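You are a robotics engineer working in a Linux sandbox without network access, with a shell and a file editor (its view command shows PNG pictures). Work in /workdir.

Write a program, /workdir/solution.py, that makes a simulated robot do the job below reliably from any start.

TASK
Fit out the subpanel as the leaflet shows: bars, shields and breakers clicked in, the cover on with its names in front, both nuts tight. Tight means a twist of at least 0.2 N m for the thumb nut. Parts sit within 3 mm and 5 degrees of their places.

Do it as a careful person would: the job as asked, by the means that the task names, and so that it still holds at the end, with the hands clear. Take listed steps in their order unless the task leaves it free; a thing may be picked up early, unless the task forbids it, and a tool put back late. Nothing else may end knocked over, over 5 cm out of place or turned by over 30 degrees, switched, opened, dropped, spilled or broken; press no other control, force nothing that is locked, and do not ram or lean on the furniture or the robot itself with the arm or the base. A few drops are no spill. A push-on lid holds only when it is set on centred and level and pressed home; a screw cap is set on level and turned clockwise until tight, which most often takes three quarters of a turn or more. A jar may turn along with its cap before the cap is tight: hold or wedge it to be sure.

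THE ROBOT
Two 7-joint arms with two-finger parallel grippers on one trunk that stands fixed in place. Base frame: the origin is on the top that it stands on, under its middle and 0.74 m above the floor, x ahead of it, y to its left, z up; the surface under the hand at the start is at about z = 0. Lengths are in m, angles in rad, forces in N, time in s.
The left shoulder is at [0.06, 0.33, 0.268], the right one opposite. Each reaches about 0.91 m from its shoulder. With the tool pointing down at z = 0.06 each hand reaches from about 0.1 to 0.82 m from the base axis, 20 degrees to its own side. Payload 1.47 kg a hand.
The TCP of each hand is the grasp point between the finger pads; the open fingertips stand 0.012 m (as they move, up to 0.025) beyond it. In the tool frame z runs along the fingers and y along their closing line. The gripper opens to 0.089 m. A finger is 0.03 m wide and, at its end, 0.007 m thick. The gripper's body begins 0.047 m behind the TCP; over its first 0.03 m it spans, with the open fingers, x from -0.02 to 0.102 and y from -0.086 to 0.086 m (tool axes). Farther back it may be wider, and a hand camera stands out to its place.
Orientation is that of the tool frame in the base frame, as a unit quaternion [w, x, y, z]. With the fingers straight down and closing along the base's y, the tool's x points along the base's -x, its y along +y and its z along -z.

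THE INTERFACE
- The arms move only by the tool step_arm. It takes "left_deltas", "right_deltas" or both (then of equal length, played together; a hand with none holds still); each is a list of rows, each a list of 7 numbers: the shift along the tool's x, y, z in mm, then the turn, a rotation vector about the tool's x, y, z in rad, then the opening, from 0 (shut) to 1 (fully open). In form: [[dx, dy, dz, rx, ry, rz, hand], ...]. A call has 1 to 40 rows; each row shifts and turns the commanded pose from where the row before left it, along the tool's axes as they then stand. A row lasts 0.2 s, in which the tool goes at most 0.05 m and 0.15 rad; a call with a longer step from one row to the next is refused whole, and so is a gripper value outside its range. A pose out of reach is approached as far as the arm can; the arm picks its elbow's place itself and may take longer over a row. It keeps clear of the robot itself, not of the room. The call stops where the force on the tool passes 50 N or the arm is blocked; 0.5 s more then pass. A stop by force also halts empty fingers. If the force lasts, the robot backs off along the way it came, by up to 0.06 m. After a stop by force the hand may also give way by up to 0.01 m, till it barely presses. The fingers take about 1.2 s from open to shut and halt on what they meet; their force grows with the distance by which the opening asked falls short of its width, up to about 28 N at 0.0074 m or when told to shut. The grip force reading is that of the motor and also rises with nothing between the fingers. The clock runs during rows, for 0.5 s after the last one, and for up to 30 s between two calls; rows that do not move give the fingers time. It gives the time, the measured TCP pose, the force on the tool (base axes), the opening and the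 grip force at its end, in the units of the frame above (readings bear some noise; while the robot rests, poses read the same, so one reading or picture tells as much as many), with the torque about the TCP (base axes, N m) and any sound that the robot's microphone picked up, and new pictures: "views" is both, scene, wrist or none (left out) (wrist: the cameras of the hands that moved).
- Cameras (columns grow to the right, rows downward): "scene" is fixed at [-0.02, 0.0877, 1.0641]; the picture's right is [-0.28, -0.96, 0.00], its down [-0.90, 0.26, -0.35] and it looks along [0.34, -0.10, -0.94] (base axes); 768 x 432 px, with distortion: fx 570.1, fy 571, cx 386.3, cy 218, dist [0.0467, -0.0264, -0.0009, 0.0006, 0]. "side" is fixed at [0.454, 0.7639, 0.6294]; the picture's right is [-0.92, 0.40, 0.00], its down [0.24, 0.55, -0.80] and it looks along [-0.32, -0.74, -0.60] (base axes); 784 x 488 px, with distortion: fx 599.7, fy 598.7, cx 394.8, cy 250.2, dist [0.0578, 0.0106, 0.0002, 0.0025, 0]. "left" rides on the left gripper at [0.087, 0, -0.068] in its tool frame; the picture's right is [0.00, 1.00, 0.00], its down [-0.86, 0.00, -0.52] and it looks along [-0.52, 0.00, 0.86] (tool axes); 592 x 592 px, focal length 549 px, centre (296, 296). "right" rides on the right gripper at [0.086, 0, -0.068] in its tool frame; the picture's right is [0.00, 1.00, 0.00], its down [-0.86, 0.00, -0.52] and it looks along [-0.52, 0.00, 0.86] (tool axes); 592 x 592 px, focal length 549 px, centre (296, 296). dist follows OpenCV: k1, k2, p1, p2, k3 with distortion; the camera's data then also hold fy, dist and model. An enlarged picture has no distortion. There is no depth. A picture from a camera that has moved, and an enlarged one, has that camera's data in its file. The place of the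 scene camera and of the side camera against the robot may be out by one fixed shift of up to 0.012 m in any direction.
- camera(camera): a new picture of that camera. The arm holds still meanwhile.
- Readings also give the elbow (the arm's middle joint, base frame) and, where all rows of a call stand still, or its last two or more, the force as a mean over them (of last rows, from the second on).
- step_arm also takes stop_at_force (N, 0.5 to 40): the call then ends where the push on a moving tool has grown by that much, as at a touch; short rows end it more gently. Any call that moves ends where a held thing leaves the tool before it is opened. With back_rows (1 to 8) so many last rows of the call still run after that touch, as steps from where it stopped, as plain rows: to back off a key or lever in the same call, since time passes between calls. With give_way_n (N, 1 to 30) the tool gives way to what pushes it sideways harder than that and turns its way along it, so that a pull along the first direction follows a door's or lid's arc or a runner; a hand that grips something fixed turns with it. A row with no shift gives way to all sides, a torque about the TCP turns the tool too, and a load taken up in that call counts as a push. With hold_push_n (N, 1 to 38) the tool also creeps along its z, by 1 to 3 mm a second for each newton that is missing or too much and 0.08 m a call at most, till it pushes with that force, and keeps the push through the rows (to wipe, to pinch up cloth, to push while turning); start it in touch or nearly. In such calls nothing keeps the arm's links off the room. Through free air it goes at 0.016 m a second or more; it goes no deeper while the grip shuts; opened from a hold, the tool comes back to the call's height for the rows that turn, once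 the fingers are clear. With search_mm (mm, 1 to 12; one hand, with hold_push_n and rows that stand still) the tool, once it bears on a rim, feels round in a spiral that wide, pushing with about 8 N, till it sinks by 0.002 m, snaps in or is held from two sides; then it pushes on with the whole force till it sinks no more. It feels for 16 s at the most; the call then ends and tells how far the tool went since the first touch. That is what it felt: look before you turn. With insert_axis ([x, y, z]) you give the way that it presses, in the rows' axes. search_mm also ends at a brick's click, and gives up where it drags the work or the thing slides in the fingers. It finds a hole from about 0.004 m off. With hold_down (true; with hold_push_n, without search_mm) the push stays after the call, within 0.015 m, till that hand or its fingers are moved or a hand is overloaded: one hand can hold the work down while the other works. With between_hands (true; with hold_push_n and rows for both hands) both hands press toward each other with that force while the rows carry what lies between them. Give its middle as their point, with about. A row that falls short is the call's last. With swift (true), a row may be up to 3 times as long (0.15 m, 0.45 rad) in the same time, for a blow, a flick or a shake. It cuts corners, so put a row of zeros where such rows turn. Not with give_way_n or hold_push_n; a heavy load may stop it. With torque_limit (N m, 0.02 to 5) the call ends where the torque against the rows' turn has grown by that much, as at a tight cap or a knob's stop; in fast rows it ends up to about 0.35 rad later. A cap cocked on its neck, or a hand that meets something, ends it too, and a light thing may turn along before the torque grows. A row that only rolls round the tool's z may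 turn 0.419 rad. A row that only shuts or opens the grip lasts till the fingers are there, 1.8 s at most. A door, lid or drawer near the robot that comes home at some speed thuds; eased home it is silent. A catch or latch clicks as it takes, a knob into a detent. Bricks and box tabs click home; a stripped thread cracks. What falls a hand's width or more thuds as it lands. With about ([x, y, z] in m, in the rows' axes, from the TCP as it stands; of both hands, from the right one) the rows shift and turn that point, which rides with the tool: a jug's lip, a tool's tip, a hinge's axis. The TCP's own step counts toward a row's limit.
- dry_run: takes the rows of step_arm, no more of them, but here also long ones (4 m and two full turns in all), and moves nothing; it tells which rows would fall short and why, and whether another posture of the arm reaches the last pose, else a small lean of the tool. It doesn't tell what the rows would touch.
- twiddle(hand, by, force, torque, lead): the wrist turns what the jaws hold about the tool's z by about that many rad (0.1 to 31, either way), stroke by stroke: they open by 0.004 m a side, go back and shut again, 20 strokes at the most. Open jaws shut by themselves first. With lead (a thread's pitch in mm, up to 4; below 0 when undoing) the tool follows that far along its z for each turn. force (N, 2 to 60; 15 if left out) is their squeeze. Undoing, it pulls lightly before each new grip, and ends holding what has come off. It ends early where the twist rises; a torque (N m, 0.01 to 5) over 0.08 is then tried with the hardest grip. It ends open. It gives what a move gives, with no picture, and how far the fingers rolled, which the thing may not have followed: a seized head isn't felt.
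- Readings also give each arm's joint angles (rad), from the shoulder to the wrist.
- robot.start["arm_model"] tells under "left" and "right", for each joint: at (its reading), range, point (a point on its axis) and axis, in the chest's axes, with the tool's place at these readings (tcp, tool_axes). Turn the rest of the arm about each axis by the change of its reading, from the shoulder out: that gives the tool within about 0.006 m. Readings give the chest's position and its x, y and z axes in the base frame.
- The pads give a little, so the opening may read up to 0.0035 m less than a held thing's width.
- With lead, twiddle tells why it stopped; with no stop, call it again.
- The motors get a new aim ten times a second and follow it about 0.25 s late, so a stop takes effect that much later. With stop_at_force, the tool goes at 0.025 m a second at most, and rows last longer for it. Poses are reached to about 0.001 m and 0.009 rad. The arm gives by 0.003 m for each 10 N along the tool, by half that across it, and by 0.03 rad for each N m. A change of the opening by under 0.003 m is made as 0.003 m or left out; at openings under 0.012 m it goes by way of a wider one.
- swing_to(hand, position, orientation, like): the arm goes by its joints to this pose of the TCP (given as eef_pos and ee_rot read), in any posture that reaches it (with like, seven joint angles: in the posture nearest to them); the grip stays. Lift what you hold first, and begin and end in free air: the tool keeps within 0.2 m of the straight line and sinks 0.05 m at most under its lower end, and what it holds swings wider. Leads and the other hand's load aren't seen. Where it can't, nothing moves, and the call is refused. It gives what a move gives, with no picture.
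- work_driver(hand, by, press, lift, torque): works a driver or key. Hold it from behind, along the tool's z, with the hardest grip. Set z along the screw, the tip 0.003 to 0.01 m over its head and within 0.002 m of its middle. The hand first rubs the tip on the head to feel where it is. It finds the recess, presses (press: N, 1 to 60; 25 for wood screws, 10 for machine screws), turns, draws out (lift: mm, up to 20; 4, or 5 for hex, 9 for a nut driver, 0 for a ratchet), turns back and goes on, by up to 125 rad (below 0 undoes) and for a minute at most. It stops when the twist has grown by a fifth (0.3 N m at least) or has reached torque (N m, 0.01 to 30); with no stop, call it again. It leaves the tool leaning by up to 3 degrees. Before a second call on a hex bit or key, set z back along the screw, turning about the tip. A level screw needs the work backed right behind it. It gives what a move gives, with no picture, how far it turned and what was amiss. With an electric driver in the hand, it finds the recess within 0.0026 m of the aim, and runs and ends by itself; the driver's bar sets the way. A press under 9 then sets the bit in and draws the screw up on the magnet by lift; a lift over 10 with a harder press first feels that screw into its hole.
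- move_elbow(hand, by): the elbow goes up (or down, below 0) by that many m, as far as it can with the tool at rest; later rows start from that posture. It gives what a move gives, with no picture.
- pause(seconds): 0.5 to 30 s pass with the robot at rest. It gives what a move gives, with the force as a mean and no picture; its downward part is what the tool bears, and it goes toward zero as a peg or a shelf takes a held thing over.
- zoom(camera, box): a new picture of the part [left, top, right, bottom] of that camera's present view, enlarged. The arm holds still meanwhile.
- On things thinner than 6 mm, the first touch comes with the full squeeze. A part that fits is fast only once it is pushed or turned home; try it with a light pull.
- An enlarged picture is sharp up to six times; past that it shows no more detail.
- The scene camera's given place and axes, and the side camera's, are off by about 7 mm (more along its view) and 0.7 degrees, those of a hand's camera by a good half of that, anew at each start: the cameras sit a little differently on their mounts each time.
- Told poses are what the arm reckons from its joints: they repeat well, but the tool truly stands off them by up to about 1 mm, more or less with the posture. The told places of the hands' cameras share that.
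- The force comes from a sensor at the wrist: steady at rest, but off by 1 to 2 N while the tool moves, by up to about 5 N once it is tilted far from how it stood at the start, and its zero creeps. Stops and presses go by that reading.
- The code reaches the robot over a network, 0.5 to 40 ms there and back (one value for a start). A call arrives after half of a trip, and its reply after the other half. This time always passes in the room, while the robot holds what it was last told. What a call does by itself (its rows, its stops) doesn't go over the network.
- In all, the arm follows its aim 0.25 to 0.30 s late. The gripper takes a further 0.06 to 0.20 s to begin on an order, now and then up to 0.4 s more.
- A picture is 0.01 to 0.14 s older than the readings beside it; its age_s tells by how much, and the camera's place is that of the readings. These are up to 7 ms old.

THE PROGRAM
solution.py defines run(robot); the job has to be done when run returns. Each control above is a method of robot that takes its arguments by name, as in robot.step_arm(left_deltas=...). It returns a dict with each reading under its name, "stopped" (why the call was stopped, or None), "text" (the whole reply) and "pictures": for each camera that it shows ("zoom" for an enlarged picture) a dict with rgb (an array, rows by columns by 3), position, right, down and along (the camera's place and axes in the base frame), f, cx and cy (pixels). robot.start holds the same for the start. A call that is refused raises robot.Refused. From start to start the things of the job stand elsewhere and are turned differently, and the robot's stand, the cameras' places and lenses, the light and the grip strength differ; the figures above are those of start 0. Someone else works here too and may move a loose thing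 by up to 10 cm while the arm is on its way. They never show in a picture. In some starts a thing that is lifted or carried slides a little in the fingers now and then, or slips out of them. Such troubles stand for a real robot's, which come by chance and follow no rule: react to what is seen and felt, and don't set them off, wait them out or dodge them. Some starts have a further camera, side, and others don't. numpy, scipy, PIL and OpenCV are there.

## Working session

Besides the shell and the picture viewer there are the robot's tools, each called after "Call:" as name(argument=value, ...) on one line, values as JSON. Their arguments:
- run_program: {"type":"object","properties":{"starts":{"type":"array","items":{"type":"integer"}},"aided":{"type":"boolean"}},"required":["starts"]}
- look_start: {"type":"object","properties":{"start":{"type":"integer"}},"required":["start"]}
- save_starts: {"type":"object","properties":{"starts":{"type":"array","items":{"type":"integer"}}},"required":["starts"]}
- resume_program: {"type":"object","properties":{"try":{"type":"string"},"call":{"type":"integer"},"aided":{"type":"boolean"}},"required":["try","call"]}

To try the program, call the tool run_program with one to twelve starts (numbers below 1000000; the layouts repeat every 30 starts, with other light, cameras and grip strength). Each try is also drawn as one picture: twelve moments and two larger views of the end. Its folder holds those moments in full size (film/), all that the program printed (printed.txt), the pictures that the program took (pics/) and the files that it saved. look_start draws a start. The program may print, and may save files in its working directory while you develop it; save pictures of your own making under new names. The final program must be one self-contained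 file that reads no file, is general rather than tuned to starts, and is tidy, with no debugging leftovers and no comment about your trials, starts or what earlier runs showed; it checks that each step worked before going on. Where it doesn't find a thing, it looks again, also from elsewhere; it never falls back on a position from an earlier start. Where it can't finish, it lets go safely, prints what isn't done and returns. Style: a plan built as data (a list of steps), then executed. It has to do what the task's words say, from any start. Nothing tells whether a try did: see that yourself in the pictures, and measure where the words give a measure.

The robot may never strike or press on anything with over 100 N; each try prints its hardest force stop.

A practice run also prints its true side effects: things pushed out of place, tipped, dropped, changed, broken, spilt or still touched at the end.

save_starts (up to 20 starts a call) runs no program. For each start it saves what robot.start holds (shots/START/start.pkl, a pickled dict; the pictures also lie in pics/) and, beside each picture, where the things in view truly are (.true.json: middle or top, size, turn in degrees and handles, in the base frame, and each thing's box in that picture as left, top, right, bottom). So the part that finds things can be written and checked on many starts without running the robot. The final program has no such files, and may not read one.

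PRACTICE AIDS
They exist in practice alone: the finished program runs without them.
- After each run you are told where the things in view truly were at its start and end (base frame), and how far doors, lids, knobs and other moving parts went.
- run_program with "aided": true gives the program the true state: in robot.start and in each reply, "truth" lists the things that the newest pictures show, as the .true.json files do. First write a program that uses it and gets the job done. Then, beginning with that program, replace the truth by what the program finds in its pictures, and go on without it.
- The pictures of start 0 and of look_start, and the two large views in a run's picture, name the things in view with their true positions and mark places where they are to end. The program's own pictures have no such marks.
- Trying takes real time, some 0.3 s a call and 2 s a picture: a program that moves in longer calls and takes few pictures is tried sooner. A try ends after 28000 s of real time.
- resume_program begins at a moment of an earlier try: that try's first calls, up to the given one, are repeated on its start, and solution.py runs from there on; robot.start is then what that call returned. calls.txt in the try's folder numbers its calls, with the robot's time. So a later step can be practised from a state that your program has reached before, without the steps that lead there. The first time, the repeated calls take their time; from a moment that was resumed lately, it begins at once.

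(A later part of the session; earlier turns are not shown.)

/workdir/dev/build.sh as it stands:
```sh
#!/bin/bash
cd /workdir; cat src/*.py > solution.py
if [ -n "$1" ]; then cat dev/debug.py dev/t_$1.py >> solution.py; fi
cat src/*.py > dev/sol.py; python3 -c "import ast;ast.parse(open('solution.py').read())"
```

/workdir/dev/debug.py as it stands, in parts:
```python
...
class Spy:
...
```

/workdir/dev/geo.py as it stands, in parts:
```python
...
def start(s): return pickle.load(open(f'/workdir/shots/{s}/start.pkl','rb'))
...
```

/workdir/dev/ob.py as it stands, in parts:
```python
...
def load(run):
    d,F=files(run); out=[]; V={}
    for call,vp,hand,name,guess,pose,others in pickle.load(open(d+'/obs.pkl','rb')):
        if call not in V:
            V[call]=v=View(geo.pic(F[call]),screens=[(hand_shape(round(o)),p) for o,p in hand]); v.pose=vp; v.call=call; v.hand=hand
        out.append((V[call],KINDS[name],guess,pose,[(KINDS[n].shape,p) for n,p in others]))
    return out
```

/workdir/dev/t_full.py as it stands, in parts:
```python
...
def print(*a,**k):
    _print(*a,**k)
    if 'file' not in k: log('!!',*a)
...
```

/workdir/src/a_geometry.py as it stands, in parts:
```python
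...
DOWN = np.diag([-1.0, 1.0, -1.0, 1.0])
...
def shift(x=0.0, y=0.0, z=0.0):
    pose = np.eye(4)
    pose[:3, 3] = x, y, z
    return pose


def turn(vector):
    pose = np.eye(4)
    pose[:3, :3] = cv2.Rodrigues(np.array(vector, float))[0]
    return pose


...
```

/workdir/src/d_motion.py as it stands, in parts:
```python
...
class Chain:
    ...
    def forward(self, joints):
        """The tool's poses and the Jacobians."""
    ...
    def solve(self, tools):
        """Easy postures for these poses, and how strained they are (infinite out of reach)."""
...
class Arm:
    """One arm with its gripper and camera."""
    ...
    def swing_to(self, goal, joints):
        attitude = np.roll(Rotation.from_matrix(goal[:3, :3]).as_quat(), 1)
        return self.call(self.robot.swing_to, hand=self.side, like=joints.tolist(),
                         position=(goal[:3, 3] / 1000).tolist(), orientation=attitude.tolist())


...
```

```bash
cd /workdir && grep -v REFUSED runs/011_start1/log.txt | cut -c1-230 | sed -n 60,135p; grep REFUSED runs/011_start1/log.txt | cut -c1-300 | head -3; python3 -c "
import pickle
s=pickle.load(open('shots/1/start.pkl','rb'))
import numpy as np
for k in ('left','right'): print(np.array(s['arm_model'][k]['range']).T)"
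```

```text
   found 15 A breaker [ 276.4 -416.1   19.1] ERR [-0.6 -1.1 -1.9] tilt 90/91
   found lug shield [ 187.3 -219.8   17.6] ERR [-1.7  0.2 -1.4] tilt 0/0
   found thumb nut [ 193.  -400.2   15.6] ERR [-1.  -0.2 -1.4] tilt 0/0
   found lug shield [ 189.3 -279.9   17.7] ERR [-1.7  0.1 -1.3] tilt 0/0
   found thumb nut [ 198.9 -332.8   16. ] ERR [-1.1  0.2 -1. ] tilt 0/0
  #39 swing r t87.5 p[ 477.1 -239.3  320.2] F[-0.1, 0.3, 0.3] M[-0.04, -0.01, 0.02] o88.7/0.0 q[ 0.15 -0.2  -0.04  2.    0.19  1.32 -1.54] {'hand': 'right'} 
  #40 camera {'camera': 'right'} 
  #41 swing r t91.7 p[ 483.  -389.8  320.7] F[-0.4, -0.1, 0.1] M[0.01, -0.04, 0.0] o88.7/0.1 q[-0.13 -0.2   0.08  2.   -0.18  1.32  1.53] {'hand': 'right'} 
  #42 camera {'camera': 'right'} 
survey 25s ['30', '20', '15', '15', '20', '30', '20', '15'] ['[-1.4  2.   6.3] r[0.  0.2 0.1]', '[ 3.9 -1.3  2.1] r[-0.5 -0.2 -0.2]'] cloth 2234 [ 490. -480.   10.] [680. 320. 120.]
== neutral bar in the white socket cpu 26
  take right neutral bar [183. 226.  10.] w 70 dir [ 0.   -0.97  0.26] cpu 32
  #43 step_ r t99.0 p[ 483.  -389.7  320.7] F[-0.3, -0.2, 0.1] M[0.02, -0.02, 0.0] o76.8/0.1 q[-0.13 -0.2   0.08  2.   -0.18  1.32  1.53]  
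  #44 swing r t101.2 p[185.8 199.2  95.7] F[-0.8, 0.0, 0.3] M[-0.01, -0.1, -0.01] o76.8/0.1 q[1.28 0.29 0.04 2.17 0.18 0.45 2.63] {'hand': 'right'} 
  #45 camera {'camera': 'right'} 
   fit neutral bar [-0.97  0.76  4.31] [ 0.36 -0.24  0.26] 0.74/0.92 ERR [-2.   0.8 -0.9] tilt 90/90
  #46 step_ r t102.1 p[184.1 206.2  77.2] F[-0.2, 0.1, 0.8] M[-0.02, -0.03, 0.01] o76.8/0.1 q[1.28 0.35 0.06 2.15 0.19 0.39 2.62]  
  #47 step_ r t105.0 p[183.  218.5  32.3] F[-0.2, -0.2, 0.6] M[0.02, -0.02, 0.01] o76.8/0.0 q[1.29 0.48 0.05 2.1  0.2  0.31 2.62] {'stop_at_force': 8} 
  #48 step_ r t106.7 p[182.8 218.7  32.8] F[-0.1, 0.0, 0.7] M[-0.01, -0.01, 0.01] o69.9/27.5 q[1.29 0.48 0.05 2.1  0.19 0.31 2.62]  
  #49 step_ r t108.2 p[182.4 218.6 103.1] F[-0.7, 0.5, 0.4] M[-0.08, -0.1, 0.01] o69.9/27.3 q[1.31 0.33 0.02 2.09 0.16 0.48 2.66]  
  hand_over [ 366.1 -198.7  175.6] r[  26.1  -82.6 -123.8]
  #50 swing r t111.5 p[ 368.5 -202.2  244.4] F[-0.2, 0.5, -0.1] M[-0.05, -0.03, 0.05] o69.9/27.5 q[ 0.07 -0.22 -0.05  2.29  0.52  1.49  0.83] {'hand': 'right'} 
  #51 step_ r t112.4 p[ 368.  -201.8  193.7] F[-0.4, 0.1, 0.5] M[-0.06, -0.09, 0.02] o69.9/27.3 q[ 0.08 -0.16 -0.04  2.37  0.54  1.36  0.76]  
  #52 camera {'camera': 'right'} 
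   fit neutral bar [-1.01  0.47  0.57] [-0.72 -0.35  0.64] 0.21/0.93 ERR [-2.5  1.6  0.9] tilt 68/68
   fit neutral bar [-0.51  0.87  0.57] [-0.66 -0.38  0.09] 0.21/0.90 ERR [-1.9  2.1  0.9] tilt 68/68
  take left neutral bar [ 358. -189.  180.] w 8 dir [ 0.  0. -1.] cpu 32
  #53 step_ l t114.3 p[140.1 589.9 289.5] F[0.0, 0.2, -0.1] M[-0.01, 0.01, 0.0] o14.8/0.1 q[-1.23 -0.73 -0.03  2.48 -0.02  1.39 -0.2 ]  
  #54 swing l t118.3 p[ 305.6 -116.8  216.1] F[1.5, -0.4, 1.2] M[0.16, 0.19, -0.16] o14.8/0.0 q[ 1.2   0.15  0.02  2.73  0.31 -0.94  1.49] {'hand': 'left'} 
  #55 camera {'camera': 'left'} 
   fit neutral bar [1.81 0.15 0.87] [ 1.64  0.59 -0.19] 0.26/0.75 ERR [-0.6  1.6  2.1] tilt 68/67
  #56 step_ l t119.1 p[ 322.8 -136.3  208.9] F[1.4, -0.5, 1.6] M[0.22, 0.23, -0.13] o14.8/0.1 q[ 1.18  0.22  0.    2.65  0.27 -0.9   1.48]  
  #57 step_ l t122.0 p[ 346.6 -169.8  191.9] F[1.5, -0.7, 1.1] M[0.17, 0.19, -0.13] o14.8/0.2 q[ 1.19  0.34 -0.05  2.5   0.22 -0.86  1.51] {'stop_at_force': 8} 
  #58 step_ l t123.3 p[ 346.8 -169.3  190.9] F[1.8, 0.1, 1.2] M[0.19, 0.3, -0.16] o8.1/27.6 q[ 1.19  0.34 -0.05  2.5   0.22 -0.85  1.51]  
  #59 step_ r t124.5 p[ 368.3 -202.5  194.3] F[-0.4, 0.3, 0.4] M[-0.03, -0.08, 0.02] o76.8/0.0 q[ 0.08 -0.16 -0.04  2.37  0.54  1.36  0.76]  
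  #60 step_ r t125.8 p[ 391.8 -237.2  249.3] F[-0.9, 0.3, 0.4] M[-0.05, -0.14, -0.01] o76.8/0.0 q[ 0.04 -0.14 -0.1   2.19  0.48  1.54  0.78]  
  #61 swing r t127.9 p[ 139.3 -590.3  289.9] F[-0.3, -0.2, -0.2] M[0.04, -0.04, 0.0] o76.8/0.1 q[-1.23 -0.72 -0.03  2.48 -0.02  1.39 -0.2 ] {'hand': 'right'} 
  #64 step_ l t129.1 p[ 345.5 -169.2  241.4] F[1.4, -0.3, 0.7] M[0.13, 0.17, -0.13] o8.1/27.5 q[ 1.21  0.18 -0.05  2.51  0.29 -0.71  1.44]  
  #66 step_ l t130.0 p[ 345.1 -169.   291.1] F[1.6, -0.3, 1.2] M[0.18, 0.21, -0.17] o8.1/28.2 q[ 1.23  0.04 -0.04  2.48  0.41 -0.56  1.31]  
  #69 step_ l t131.6 p[ 345.1 -168.8  401. ] F[1.5, -0.8, 0.6] M[0.18, 0.18, -0.12] o8.1/28.2 q[ 1.08 -0.1   0.23  2.1   1.61 -0.32  0.12]  
  #72 step_ l t132.7 p[ 345.5 -168.6  451. ] F[1.6, -0.2, 0.9] M[0.18, 0.21, -0.18] o8.1/28.1 q[ 1.25 -0.06  0.01  1.76  2.38 -0.41 -0.73]  
  #74 step_ l t134.2 p[ 344.9 -168.7  561.7] F[1.7, -0.4, 1.2] M[0.19, 0.22, -0.17] o8.1/28.1 q[ 1.23  0.09 -0.07  1.2   2.86 -0.73 -1.27]  
  #77 step_ l t135.6 p[ 344.5 -168.2  624.2] F[1.5, -0.2, 0.9] M[0.16, 0.2, -0.17] o8.1/28.2 q[ 1.14  0.44 -0.    0.42  2.96 -1.14 -1.42]  {'left hand out of reach, approached as far as the arm can': 'row 3 (row 3: the arm is stre
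  #80 step_ l t136.8 p[ 343.9 -168.4  625.1] F[1.6, -0.2, 0.8] M[0.14, 0.2, -0.19] o8.1/27.6 q[ 1.14  0.45  0.    0.41  2.95 -1.14 -1.42]  {'left hand out of reach, approached as far as the arm can': 'row 1 (row 1: the arm is stre
  #82 step_ l t137.7 p[ 343.4 -167.8  625.1] F[1.1, -0.4, 0.9] M[0.18, 0.18, -0.1] o8.1/27.8 q[ 1.13  0.43  0.01  0.43  2.94 -1.13 -1.42]  {'left hand out of reach, approached as far as the arm can': 'row 1 (row 1: the arm is stre
  #84 step_ l t138.7 p[ 342.5 -167.5  626.5] F[1.5, -0.2, 1.0] M[0.18, 0.2, -0.16] o8.1/27.6 q[ 1.13  0.44  0.02  0.42  2.93 -1.14 -1.42]  {'left hand out of reach, approached as far as the arm can': 'row 1 (row 1: the arm is stre
  #86 step_ l t139.5 p[ 342.5 -167.5  626.4] F[1.5, -0.3, 1.0] M[0.18, 0.2, -0.16] o8.1/27.8 q[ 1.13  0.44  0.02  0.42  2.93 -1.14 -1.42]  {'left hand out of reach, approached as far as the arm can': 'row 1 (row 1: the arm is stre
  #89 step_ l t140.7 p[ 342.3 -167.   627.4] F[1.7, -0.3, 0.9] M[0.16, 0.2, -0.18] o8.1/28.0 q[ 1.13  0.44  0.03  0.41  2.93 -1.14 -1.42]  {'left hand out of reach, approached as far as the arm can': 'row 1 (row 1: the arm is stre
  #91 step_ l t141.6 p[ 342.3 -166.8  627.5] F[1.6, -0.2, 0.7] M[0.13, 0.19, -0.19] o8.1/28.0 q[ 1.13  0.43  0.03  0.44  2.92 -1.13 -1.41]  {'left hand out of reach, approached as far as the arm can': 'row 1 (row 1: the arm is str
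  #93 step_ l t142.4 p[ 342.1 -166.9  627.6] F[1.7, -0.3, 0.8] M[0.14, 0.2, -0.19] o8.1/28.6 q[ 1.13  0.45  0.04  0.4   2.92 -1.15 -1.41]  {'left hand out of reach, approached as far as the arm can': 'row 1 (row 1: the arm is stre
  #95 step_ l t143.2 p[ 342.  -166.7  628.4] F[1.6, -0.5, 0.9] M[0.17, 0.2, -0.16] o8.1/27.5 q[ 1.13  0.44  0.04  0.4   2.92 -1.15 -1.41]  {'left hand out of reach, approached as far as the arm can': 'row 1 (row 1: the arm is stre
  #98 step_ l t144.0 p[ 340.7 -166.6  629.2] F[1.6, -0.4, 0.9] M[0.16, 0.2, -0.17] o8.1/27.8 q[ 1.13  0.44  0.04  0.4   2.91 -1.15 -1.41]  {'left hand out of reach, approached as far as the arm can': 'row 1 (row 1: the arm is stre
  #100 step_ l t144.8 p[ 341.  -166.5  629.8] F[1.7, -0.3, 0.9] M[0.15, 0.21, -0.19] o8.1/27.9 q[ 1.13  0.44  0.04  0.4   2.91 -1.15 -1.41]  {'left hand out of reach, approached as far as the arm can': 'row 1 (row 1: the arm is st
  #102 step_ l t145.7 p[ 340.8 -166.3  630.3] F[1.5, -0.3, 0.8] M[0.14, 0.2, -0.17] o8.1/27.9 q[ 1.13  0.42  0.05  0.43  2.9  -1.13 -1.41]  {'left hand out of reach, approached as far as the arm can': 'row 1 (row 1: the arm is str
  #106 step_ l t147.1 p[ 340.8 -165.9  631. ] F[1.7, -0.3, 0.9] M[0.16, 0.21, -0.18] o8.1/28.0 q[ 1.13  0.43  0.05  0.42  2.9  -1.14 -1.41]  {'left hand out of reach, approached as far as the arm can': 'row 1 (row 1: the arm is st
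  #108 step_ l t148.0 p[ 339.9 -166.   631.2] F[1.4, -0.4, 0.8] M[0.15, 0.18, -0.14] o8.1/27.6 q[ 1.13  0.43  0.06  0.43  2.9  -1.14 -1.4 ]  {'left hand out of reach, approached as far as the arm can': 'row 1 (row 1: the arm is st
  #111 step_ l t149.0 p[ 339.7 -165.6  631.8] F[1.4, -0.2, 0.8] M[0.14, 0.19, -0.17] o8.1/28.5 q[ 1.13  0.43  0.06  0.41  2.89 -1.14 -1.4 ]  {'left hand out of reach, approached as far as the arm can': 'row 1 (row 1: the arm is st
  #114 step_ l t149.8 p[ 339.1 -165.2  632.9] F[1.8, -0.4, 0.5] M[0.12, 0.18, -0.18] o8.1/28.0 q[ 1.13  0.42  0.06  0.43  2.89 -1.14 -1.41]  {'left hand out of reach, approached as far as the arm can': 'row 1 (row 1: the arm is st
  #116 step_ l t150.8 p[ 338.5 -165.2  633.5] F[1.7, -0.3, 0.9] M[0.16, 0.21, -0.18] o8.1/28.3 q[ 1.13  0.42  0.06  0.42  2.89 -1.14 -1.41]  {'left hand out of reach, approached as far as the arm can': 'row 1 (row 1: the arm is st
  #120 step_ l t151.7 p[ 338.6 -165.   634. ] F[1.8, -0.5, 0.9] M[0.17, 0.21, -0.18] o8.1/28.1 q[ 1.13  0.43  0.06  0.41  2.88 -1.14 -1.41]  {'left hand out of reach, approached as far as the arm can': 'row 1 (row 1: the arm is st
  #122 step_ l t152.5 p[ 338.2 -164.8  634.8] F[1.6, -0.4, 0.8] M[0.15, 0.19, -0.16] o8.1/27.2 q[ 1.13  0.43  0.07  0.41  2.88 -1.15 -1.41]  {'left hand out of reach, approached as far as the arm can': 'row 1 (row 1: the arm is st
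  #124 step_ l t153.3 p[ 338.2 -164.6  635.3] F[1.6, -0.4, 0.8] M[0.16, 0.2, -0.17] o8.1/27.6 q[ 1.13  0.43  0.07  0.41  2.88 -1.15 -1.41]  {'left hand out of reach, approached as far as the arm can': 'row 1 (row 1: the arm is str
  #126 step_ l t154.1 p[ 338.3 -163.4  636.4] F[1.6, -0.4, 0.8] M[0.15, 0.2, -0.17] o8.1/27.8 q[ 1.13  0.43  0.08  0.41  2.88 -1.15 -1.41]  {'left hand out of reach, approached as far as the arm can': 'row 1 (row 1: the arm is str
  #129 step_ l t155.2 p[ 337.8 -163.6  636.7] F[1.8, -0.3, 1.1] M[0.18, 0.23, -0.19] o8.1/28.3 q[ 1.12  0.44  0.12  0.39  2.83 -1.16 -1.4 ]  {'left hand out of reach, approached as far as the arm can': 'row 1 (row 1: the arm is st
  #131 step_ l t156.2 p[ 338.5 -163.2  636.8] F[1.7, -0.2, 1.0] M[0.16, 0.22, -0.19] o8.1/27.8 q[ 1.11  0.43  0.13  0.4   2.83 -1.15 -1.4 ]  {'left hand out of reach, approached as far as the arm can': 'row 1 (row 1: the arm is st
  #133 step_ l t157.1 p[ 338.5 -163.3  636.7] F[1.8, -0.2, 1.0] M[0.16, 0.23, -0.2] o8.1/27.7 q[ 1.11  0.43  0.13  0.4   2.83 -1.15 -1.4 ]  {'left hand out of reach, approached as far as the arm can': 'row 1 (row 1: the arm is str
  #135 step_ l t158.0 p[ 338.3 -162.9  637.1] F[1.7, -0.4, 1.0] M[0.17, 0.23, -0.18] o8.1/28.0 q[ 1.11  0.43  0.14  0.4   2.83 -1.15 -1.4 ]  {'left hand out of reach, approached as far as the arm can': 'row 1 (row 1: the arm is st
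  #138 step_ l t159.0 p[ 338.3 -162.8  637.9] F[1.7, -0.2, 1.0] M[0.16, 0.22, -0.19] o8.1/28.0 q[ 1.11  0.43  0.14  0.41  2.82 -1.15 -1.4 ]  {'left hand out of reach, approached as far as the arm can': 'row 1 (row 1: the arm is st
  #140 step_ l t159.8 p[ 338.3 -161.8  638.1] F[1.6, -0.3, 0.9] M[0.15, 0.21, -0.18] o8.1/27.7 q[ 1.11  0.43  0.14  0.41  2.82 -1.15 -1.4 ]  {'left hand out of reach, approached as far as the arm can': 'row 1 (row 1: the arm is st
  #142 step_ l t160.7 p[ 338.4 -161.9  638. ] F[1.5, -0.2, 0.9] M[0.15, 0.2, -0.17] o8.1/28.0 q[ 1.11  0.43  0.14  0.41  2.82 -1.15 -1.4 ]  {'left hand out of reach, approached as far as the arm can': 'row 1 (row 1: the arm is str
!! neutral bar in the white socket: the left hand has no free way
  #146 step_ l t161.7 p[ 338.4 -161.9  638. ] F[1.5, -0.2, 0.9] M[0.15, 0.2, -0.17] o8.1/27.6 q[ 1.11  0.43  0.14  0.41  2.82 -1.15 -1.4 ]  {'left hand out of reach, approached as far as the arm can': 'row 1 (row 1: the arm is str
  #148 step_ l t162.5 p[ 338.4 -161.9  638. ] F[1.5, -0.3, 0.9] M[0.15, 0.2, -0.16] o8.1/27.5 q[ 1.11  0.43  0.14  0.41  2.82 -1.15 -1.4 ]  {'left hand out of reach, approached as far as the arm can': 'row 1 (row 1: the arm is str
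  #151 step_ l t163.5 p[ 338.3 -161.9  638.6] F[1.5, -0.2, 1.0] M[0.16, 0.2, -0.17] o8.1/27.5 q[ 1.1   0.41  0.15  0.43  2.82 -1.14 -1.39]  {'left hand out of reach, approached as far as the arm can': 'row 1 (row 1: the arm is str
  #154 step_ l t164.4 p[ 338.4 -161.8  638.6] F[1.5, -0.1, 1.0] M[0.16, 0.21, -0.17] o8.1/27.9 q[ 1.1   0.41  0.15  0.43  2.82 -1.14 -1.39]  {'left hand out of reach, approached as far as the arm can': 'row 1 (row 1: the arm is st
  #156 step_ l t165.4 p[ 337.7 -161.5  639.4] F[1.6, -0.2, 0.8] M[0.14, 0.2, -0.17] o8.1/27.7 q[ 1.1   0.42  0.16  0.41  2.81 -1.15 -1.39]  {'left hand out of reach, approached as far as the arm can': 'row 1 (row 1: the arm is str
  #25 swing_to REFUSED it found no way there; nothing moved
  #62 swing_to REFUSED it found no way there; nothing moved
  #63 swing_to REFUSED it found no way there; nothing moved
[[-3.05433 -2.02458 -3.05433 -0.05236 -3.05433 -1.65806 -3.05433]
 [ 3.05433  2.05949  3.05433  3.15905  3.05433  3.10669  3.05433]]
[[-3.05433 -2.02458 -3.05433 -0.05236 -3.05433 -1.65806 -3.05433]
 [ 3.05433  2.05949  3.05433  3.15905  3.05433  3.10669  3.05433]]
```

```bash
cd /workdir && grep -nE "#(2[2-8]) " runs/011_start1/log.txt | cut -c1-250; grep -vE "REFUSED|step_ l" runs/011_start1/log.txt | tail -20 | cut -c1-200; ls runs/011_start1; sed -n 24,27p runs/011_start1/calls.txt | cut -c1-400;  sed -n 61,66p runs/011_start1/calls.txt | cut -c1-400
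```

```text
26:  #22 camera {'camera': 'left'} 
33:  #23 swing l t48.6 p[139.6 590.1 289.6] F[0.0, 0.0, -0.1] M[0.01, 0.0, 0.0] o88.7/0.0 q[-1.23 -0.73 -0.03  2.48 -0.02  1.39 -0.2 ] {'hand': 'left'} 
34:  #24 step_ r t49.4 p[ 140.  -589.8  289.9] F[0.2, 0.3, 0.4] M[-0.05, 0.02, 0.01] o88.7/0.1 q[-1.23 -0.73 -0.03  2.48 -0.02  1.39 -0.2 ]  
35:  #25 swing_to REFUSED it found no way there; nothing moved
36:  #26 swing r t52.8 p[251.4   7.3 265.2] F[0.0, 0.1, 0.6] M[-0.01, -0.01, 0.0] o88.7/0.1 q[ 0.98 -0.24  0.02  2.17  0.08  1.28 -2.34] {'hand': 'right'} 
37:  #27 step_ r t53.7 p[251.6   6.8 214.8] F[0.2, 0.4, 0.1] M[-0.06, 0.04, 0.02] o88.7/0.1 q[ 0.98 -0.2   0.03  2.28  0.1   1.14 -2.36]  
38:  #28 camera {'camera': 'right'} 
  #52 camera {'camera': 'right'} 
   fit neutral bar [-1.01  0.47  0.57] [-0.72 -0.35  0.64] 0.21/0.93 ERR [-2.5  1.6  0.9] tilt 68/68
   fit neutral bar [-0.51  0.87  0.57] [-0.66 -0.38  0.09] 0.21/0.90 ERR [-1.9  2.1  0.9] tilt 68/68
  take left neutral bar [ 358. -189.  180.] w 8 dir [ 0.  0. -1.] cpu 32
  #54 swing l t118.3 p[ 305.6 -116.8  216.1] F[1.5, -0.4, 1.2] M[0.16, 0.19, -0.16] o14.8/0.0 q[ 1.2   0.15  0.02  2.73  0.31 -0.94  1.49] {'hand': 'left'} 
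  #55 camera {'camera': 'left'} 
   fit neutral bar [1.81 0.15 0.87] [ 1.64  0.59 -0.19] 0.26/0.75 ERR [-0.6  1.6  2.1] tilt 68/67
  #59 step_ r t124.5 p[ 368.3 -202.5  194.3] F[-0.4, 0.3, 0.4] M[-0.03, -0.08, 0.02] o76.8/0.0 q[ 0.08 -0.16 -0.04  2.37  0.54  1.36  0.76]  
  #60 step_ r t125.8 p[ 391.8 -237.2  249.3] F[-0.9, 0.3, 0.4] M[-0.05, -0.14, -0.01] o76.8/0.0 q[ 0.04 -0.14 -0.1   2.19  0.48  1.54  0.78]  
  #61 swing r t127.9 p[ 139.3 -590.3  289.9] F[-0.3, -0.2, -0.2] M[0.04, -0.04, 0.0] o76.8/0.1 q[-1.23 -0.72 -0.03  2.48 -0.02  1.39 -0.2 ] {'hand': 'right'} 
!! neutral bar in the white socket: the left hand has no free way
!! neutral bar in the white socket: the left hand has no free way
!! neutral bar in the white socket: the left hand has no free way
!! neutral bar in the white socket: the left hand has no free way
!! neutral bar in the white socket: the left hand has no free way
!! neutral bar in the white socket: the left hand has no free way
!! Stopping: neutral bar in the white socket failed 6 times.
!! Not done: neutral bar in the white socket; ground bar in the green socket; shield on lug 1; shield on lug 2; 30 A breaker in slot 1; 20 A breaker in slot 2; 15 A breaker in slot 3; 15 A breaker in 
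  set_down
!! While clearing the left hand: the left hand has no free way
calls.txt
film
film.png
log.txt
obs.pkl
pics
printed.txt
solution.py
24 49.4 s step_arm
25 52.8 s swing_to
26 53.7 s step_arm
27 53.7 s camera
61 129.1 s step_arm
62 130.0 s step_arm
63 131.6 s step_arm
64 132.7 s step_arm
65 134.2 s step_arm
66 135.6 s step_arm
```

```bash
cd /workdir && cat > dev/t_swing.py <<'EOF'
def run(robot):
    st=_pk.loads(bytes.fromhex(_ST))
    robot.start.setdefault('arm_model',st)
    r=Spy(robot); arm=Arm(r,'left'); arm.asked=0
    goal=shift(330,50,150)@turn(Z*2.0)@DOWN
    q,_=arm.chain.solve([goal]); q0=arm.joints; print(q0,q)
    tools=arm.chain.forward(np.linspace(q0,q[0],11))[0]; print(tools[:,:3,3])
    def to(share):
        j=q0+share*(q[0]-q0); t=arm.chain.forward(j[None])[0][0]
        s=arm.swing_to(t,j); print(share,s,arm.joints); return s
    for share in (1,0.8,0.6,0.45,0.3,0.15,0.05):
        if not to(share): break
    for k in range(2,8):
        to(min(1,share*k))
        if share*k>=1: break
    to(0)
EOF
python3 - <<'EOF'
import pickle
s=pickle.load(open('/workdir/shots/1/start.pkl','rb'))
open('/workdir/dev/t_swing.py','a').write("_ST='%s'\n"%pickle.dumps(s['arm_model']).hex())
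EOF
dev/build.sh swing
```

```text
(no output)
```

Call:
resume_program(try="011_start1", call=60)

```text
start 1: the program ran to its end; ended at 132 s after 7 calls; force stops 0; side effects: sp neutral is still touched; picture: runs/012_start1/film.png
truly, at the start (base frame, m): subpanel box middle [0.299, 0.015, 0.036], turned -95.0 degrees; panel cover middle [0.34, 0.315, 0.037], turned -85.0 degrees; neutral bar middle [0.184, 0.226, 0.015], turned -174.0 degrees; ground bar middle [0.19, 0.356, 0.02], turned -85.0 degrees; lug shield middle [0.189, -0.22, 0.019], turned -88.0 degrees; lug shield middle [0.191, -0.28, 0.019], turned -88.0 degrees; thirty amp breaker middle [0.386, -0.273, 0.039], turned -88.0 degrees; twenty amp breaker middle [0.274, -0.338, 0.039], turned -88.0 degrees; fifteen amp breaker middle [0.389, -0.397, 0.039], turned -88.0 degrees; fifteen amp breaker middle [0.271, -0.214, 0.039], turned -88.0 degrees; twenty amp breaker middle [0.384, -0.211, 0.039], turned -88.0 degrees; thirty amp breaker middle [0.273, -0.276, 0.039], turned -88.0 degrees; twenty amp breaker middle [0.387, -0.335, 0.039], turned -88.0 degrees; fifteen amp breaker middle [0.277, -0.415, 0.021], turned 66.0 degrees; thumb nut middle [0.2, -0.333, 0.017], turned -122.0 degrees; thumb nut middle [0.194, -0.4, 0.017], turned -88.0 degrees
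truly, at the end (base frame, m): subpanel box middle [0.299, 0.015, 0.036], turned -95.0 degrees; panel cover middle [0.34, 0.315, 0.037], turned -85.0 degrees; neutral bar middle [0.329, 0.051, 0.121], turned 114.0 degrees; ground bar middle [0.19, 0.356, 0.02], turned -85.0 degrees; lug shield middle [0.189, -0.22, 0.019], turned -88.0 degrees; lug shield middle [0.191, -0.28, 0.019], turned -88.0 degrees; thirty amp breaker middle [0.386, -0.273, 0.039], turned -88.0 degrees; twenty amp breaker middle [0.274, -0.338, 0.039], turned -88.0 degrees; fifteen amp breaker middle [0.389, -0.397, 0.039], turned -88.0 degrees; fifteen amp breaker middle [0.271, -0.214, 0.039], turned -88.0 degrees; twenty amp breaker middle [0.384, -0.211, 0.039], turned -88.0 degrees; thirty amp breaker middle [0.273, -0.276, 0.039], turned -88.0 degrees; twenty amp breaker middle [0.387, -0.335, 0.039], turned -88.0 degrees; fifteen amp breaker middle [0.277, -0.415, 0.021], turned 66.0 degrees; thumb nut middle [0.2, -0.333, 0.017], turned -122.0 degrees; thumb nut middle [0.194, -0.4, 0.017], turned -88.0 degrees
[ 1.19  0.34 -0.05  2.5   0.23 -0.87  1.51] [[ 0.8  -0.16  0.    2.46 -0.    0.85 -0.34]]
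[[ 346.38 -168.95  191.86]
 [ 354.94 -162.9   179.35]
 [ 360.9  -153.07  168.02]
 [ 364.42 -139.47  158.17]
 [ 365.66 -122.13  150.02]
 [ 364.76 -101.16  143.84]
 [ 361.82  -76.71  139.84]
 [ 356.88  -49.01  138.26]
 [ 349.97  -18.38  139.29]
 [ 341.03   14.78  143.15]
 [ 330.     50.    150.  ]]
1 refused: it found no way there; nothing moved [ 1.19  0.34 -0.05  2.5   0.23 -0.87  1.51]
0.8 refused: it found no way there; nothing moved [ 1.19  0.34 -0.05  2.5   0.23 -0.87  1.51]
0.6 refused: it found no way there; nothing moved [ 1.19  0.34 -0.05  2.5   0.23 -0.87  1.51]
0.45 None [ 0.97  0.12  0.01  2.48  0.12 -0.09  0.68]
0.9 None [ 0.81 -0.11  0.03  2.46  0.02  0.68 -0.15]
1 None [ 0.8  -0.16  0.    2.45 -0.    0.85 -0.34]
0 refused: it found no way there; nothing moved [ 0.8  -0.16  0.    2.45 -0.    0.85 -0.34]
```

```bash
cd /workdir && sed -n 1,62p runs/011_start1/log.txt | cut -c1-200; python3 -c "
import json
for t in json.load(open('shots/1/pics/000_scene.true.json'))[:3] if isinstance(json.load(open('shots/1/pics/000_scene.true.json')),list) else [json.load(open('shots/1/pics/000_scene.true.json'))]: print(str(t)[:900])"
```

```text
  #1 step_ l t2.6 p[381.3   9.4 300.5] F[-0.1, 0.1, -0.1] M[-0.02, -0.01, -0.01] o88.7/0.1 q[ 0.17 -0.1   0.58  1.93  0.06  1.3  -2.41]  
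  #2 step_ r t3.5 p[ 379.8 -406.7  300.2] F[0.4, 0.4, 0.0] M[-0.07, 0.07, 0.0] o88.7/0.0 q[-0.98 -0.64  0.56  2.3   0.33  1.41  2.57]  
  #3 swing r t7.3 p[ 139.8 -589.9  289.9] F[0.1, 0.3, 0.2] M[-0.05, 0.01, 0.0] o88.7/0.0 q[-1.23 -0.73 -0.03  2.48 -0.02  1.39 -0.2 ] {'hand': 'right'} 
  #4 step_ l t8.8 p[380.1   9.4 300.4] F[-0.2, 0.0, -0.1] M[-0.01, -0.03, 0.0] o88.7/0.1 q[ 0.17 -0.11  0.58  1.93  0.06  1.3  -2.41]  
  #5 swing l t10.3 p[286.4   0.9 327.7] F[-0.2, 0.2, -0.5] M[-0.04, 0.01, 0.0] o88.7/0.0 q[ 0.8  -0.26 -0.02  2.05  0.33  1.4  -1.74] {'hand': 'left'} 
  #6 camera {'camera': 'left'} 
  #7 swing l t14.1 p[339.4  17.1 328.1] F[0.0, -0.2, 0.4] M[0.03, 0.01, 0.0] o88.7/0.1 q[ 0.86 -0.39  0.09  2.22 -0.24  1.1   0.93] {'hand': 'left'} 
  #8 camera {'camera': 'left'} 
   sightings box 2.6s 0.84/0.54 [296  13  42] | 0.76/0.50 [302  16  42]
   found box [296.2  13.3  42.3] ERR [-2.8 -1.7  6.3] tilt 0/0
  #9 swing l t20.8 p[327.6 -57.  413.3] F[-0.2, -0.1, 0.3] M[0.02, -0.02, 0.0] o88.7/0.1 q[ 1.07 -0.06 -0.04  1.6  -0.14  1.52 -2.1 ] {'hand': 'left'} 
  #10 camera {'camera': 'left'} 
   sightings leaflet 0.3s 0.66/0.83 [579 -35 138]
   found leaflet [578.8 -34.6 138.5] 
  #11 swing l t22.8 p[248.7  20.6 221.2] F[-0.1, 0.1, -0.1] M[-0.02, -0.02, 0.0] o88.7/0.0 q[ 1.   -0.3  -0.02  2.36  0.08  1.15 -2.34] {'hand': 'left'} 
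  #12 camera {'camera': 'left'} 
  #13 swing l t25.3 p[289.4 -34.6 220.6] F[-0.1, 0.1, -0.3] M[-0.02, -0.02, -0.01] o88.7/0.0 q[ 0.89 -0.18  0.09  2.27  0.1   0.97 -0.79] {'hand': 'left'} 
  #14 camera {'camera': 'left'} 
  #15 swing l t27.8 p[344.5   6.5 221.3] F[-0.3, -0.2, -0.3] M[0.03, -0.04, 0.0] o88.7/0.0 q[ 0.83 -0.18  0.05  2.27 -0.08  0.97  0.78] {'hand': 'left'} 
  #16 camera {'camera': 'left'} 
  #17 swing l t30.3 p[303.1  60.7 221. ] F[-0.2, -0.4, 0.0] M[0.07, -0.02, -0.02] o88.7/0.2 q[ 0.81 -0.29  0.07  2.35 -0.07  1.16  2.33] {'hand': 'left'} 
  #18 camera {'camera': 'left'} 
  #19 swing l t36.4 p[286.6 275.3 328.1] F[0.3, 0.4, 0.3] M[-0.03, 0.05, -0.03] o88.7/0.1 q[ 0.04 -0.85 -0.09  2.46  0.26  1.57 -1.7 ] {'hand': 'left'} 
  #20 camera {'camera': 'left'} 
  #21 swing l t40.0 p[313.5 323.9 327.9] F[-0.3, -0.4, 0.3] M[0.04, -0.03, 0.0] o88.7/0.1 q[ 0.11 -1.01  0.09  2.58 -0.17  1.35  0.86] {'hand': 'left'} 
  #22 camera {'camera': 'left'} 
   sightings cover 2.1s 0.88/0.85 [340 315  37] | 0.88/0.86 [340 315  37] | 0.88/0.85 [340 315  37] | 0.58/0.67 [342 295  37]
   sightings neutral bar 1.8s 0.80/0.83 [183 226  10] | 0.34/0.61 [185 357   9] | 0.35/0.59 [185 357  10] | 0.37/0.49 [184 357   2]
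   sightings ground bar 2.4s 0.55/0.59 [186 357  10] | 0.55/0.59 [186 357  10] | 0.53/0.59 [185 357   9] | 0.42/0.55 [184 365   9]
   found cover [340.  315.4  37.2] ERR [-0.   0.4  0.2] tilt 0/0
   found neutral bar [183.  226.    9.8] ERR [-1.   0.  -5.2] tilt 90/90
   found ground bar [185.7 356.9  10.1] ERR [-4.3  0.9 -9.9] tilt 0/0
  #23 swing l t48.6 p[139.6 590.1 289.6] F[0.0, 0.0, -0.1] M[0.01, 0.0, 0.0] o88.7/0.0 q[-1.23 -0.73 -0.03  2.48 -0.02  1.39 -0.2 ] {'hand': 'left'} 
  #24 step_ r t49.4 p[ 140.  -589.8  289.9] F[0.2, 0.3, 0.4] M[-0.05, 0.02, 0.01] o88.7/0.1 q[-1.23 -0.73 -0.03  2.48 -0.02  1.39 -0.2 ]  
  #25 swing_to REFUSED it found no way there; nothing moved
  #26 swing r t52.8 p[251.4   7.3 265.2] F[0.0, 0.1, 0.6] M[-0.01, -0.01, 0.0] o88.7/0.1 q[ 0.98 -0.24  0.02  2.17  0.08  1.28 -2.34] {'hand': 'right'} 
  #27 step_ r t53.7 p[251.6   6.8 214.8] F[0.2, 0.4, 0.1] M[-0.06, 0.04, 0.02] o88.7/0.1 q[ 0.98 -0.2   0.03  2.28  0.1   1.14 -2.36]  
  #28 camera {'camera': 'right'} 
  #29 swing r t56.2 p[290.5  62.5 214.8] F[0.0, 0.2, 0.4] M[-0.04, 0.0, 0.01] o88.7/0.1 q[ 0.85 -0.09  0.15  2.2   0.1   0.96 -0.8 ] {'hand': 'right'} 
  #30 camera {'camera': 'right'} 
  #31 swing r t58.8 p[346.1  24.1 214.2] F[0.0, 0.4, 0.3] M[-0.07, 0.01, 0.0] o88.7/0.0 q[ 0.87 -0.09  0.05  2.2  -0.09  0.95  0.79] {'hand': 'right'} 
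  #32 camera {'camera': 'right'} 
  #33 swing r t61.3 p[307.7 -31.6 215.1] F[0.1, 0.2, 0.2] M[-0.03, 0.03, 0.0] o88.7/0.0 q[ 0.85 -0.2   0.07  2.28 -0.07  1.13  2.34] {'hand': 'right'} 
  #34 camera {'camera': 'right'} 
  #35 swing r t67.2 p[ 282.8 -245.5  327.7] F[0.3, -0.2, -0.1] M[0.04, 0.04, 0.04] o88.7/0.0 q[ 0.17 -0.83 -0.09  2.45  0.26  1.57 -1.71] {'hand': 'right'} 
  #36 camera {'camera': 'right'} 
  #37 swing r t70.9 p[ 315.6 -290.8  327.3] F[-0.1, 0.4, 0.4] M[-0.06, 0.01, -0.03] o88.7/0.1 q[ 0.25 -0.98  0.08  2.57 -0.18  1.34  0.87] {'hand': 'right'} 
  #38 camera {'camera': 'right'} 
   sightings 30 A breaker 3.5s 0.68/0.79 [ 385 -273   39] | 0.68/0.78 [ 385 -273   39] | 0.60/0.76 [ 271 -276   39] | 0.60/0.76 [ 271 -276   39] | 0.23/0.92 [ 276 -416   19]
   sightings 20 A breaker 4.1s 0.78/0.85 [ 387 -335   38] | 0.75/0.86 [ 383 -210   39] | 0.75/0.86 [ 383 -210   39] | 0.75/0.86 [ 383 -210   39] | 0.76/0.85 [ 273 -338   38] | 0.76/0.84 [ 273 -338   3
   sightings 15 A breaker 3.4s 0.84/0.92 [ 276 -416   19] | 0.84/0.90 [ 276 -416   19] | 0.81/0.76 [ 270 -214   39] | 0.81/0.76 [ 270 -214   39] | 0.57/0.84 [ 389 -397   37] | 0.57/0.83 [ 389 -397   3
   sightings lug shield 1.4s 0.88/0.84 [ 189 -280   18] | 0.88/0.83 [ 189 -280   18] | 0.88/0.83 [ 189 -280   18] | 0.86/0.80 [ 187 -220   18] | 0.86/0.80 [ 187 -220   18]
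   sightings thumb nut 0.6s 0.76/0.83 [ 199 -333   16] | 0.77/0.77 [ 193 -400   16] | 0.76/0.77 [ 193 -400   16]
   found 30 A breaker [ 271.4 -276.2   38.7] ERR [-1.6 -0.2 -0.3] tilt 0/0
   found 20 A breaker [ 273.4 -338.4   38.3] ERR [-0.6 -0.4 -0.7] tilt 0/0
   found 15 A breaker [ 388.8 -397.4   37. ] ERR [-0.2 -0.4 -2. ] tilt 0/0
   found 15 A breaker [ 269.6 -214.2   39. ] ERR [-1.4 -0.2  0. ] tilt 0/0
   found 20 A breaker [ 382.6 -210.5   38.9] ERR [-1.4  0.5 -0.1] tilt 0/1
   found 30 A breaker [ 384.5 -272.6   39. ] ERR [-1.5  0.4 -0. ] tilt 0/0
   found 20 A breaker [ 386.8 -334.9   37.7] ERR [-0.2  0.1 -1.3] tilt 0/1
   found 15 A breaker [ 276.4 -416.1   19.1] ERR [-0.6 -1.1 -1.9] tilt 90/91
   found lug shield [ 187.3 -219.8   17.6] ERR [-1.7  0.2 -1.4] tilt 0/0
{'time_s': 0.0, 'things': [{'name': 'subpanel box', 'centre': [0.299, 0.015, 0.036], 'size': [0.245, 0.175, 0.072], 'yaw': -95.0, 'tilt': 0, 'foot_top_z': [0.0, 0.072], 'box': [339, 218, 472, 322]}, {'name': 'panel cover', 'centre': [0.34, 0.315, 0.037], 'size': [0.245, 0.175, 0.023], 'yaw': -85.0, 'tilt': 0, 'foot_top_z': [0.025, 0.048], 'box': [488, 254, 578, 345]}, {'name': 'neutral bar', 'centre': [0.184, 0.226, 0.015], 'size': [0.07, 0.011, 0.021], 'yaw': -174.0, 'tilt': 90, 'foot_top_z': [0.009, 0.02], 'box': [501, 204, 515, 238]}, {'name': 'ground bar', 'centre': [0.19, 0.356, 0.02], 'size': [0.07, 0.011, 0.021], 'yaw': -85.0, 'tilt': 0, 'foot_top_z': [0.009, 0.03], 'box': [552, 224, 588, 231]}, {'name': 'lug shield', 'centre': [0.189, -0.22, 0.019], 'size': [0.022, 0.022, 0.02], 'yaw': -88.0, 'tilt': 0, 'foot_top_z': [0.009, 0.029], 'box': [290, 206, 302, 218]}, {'name': 'lug shi
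```

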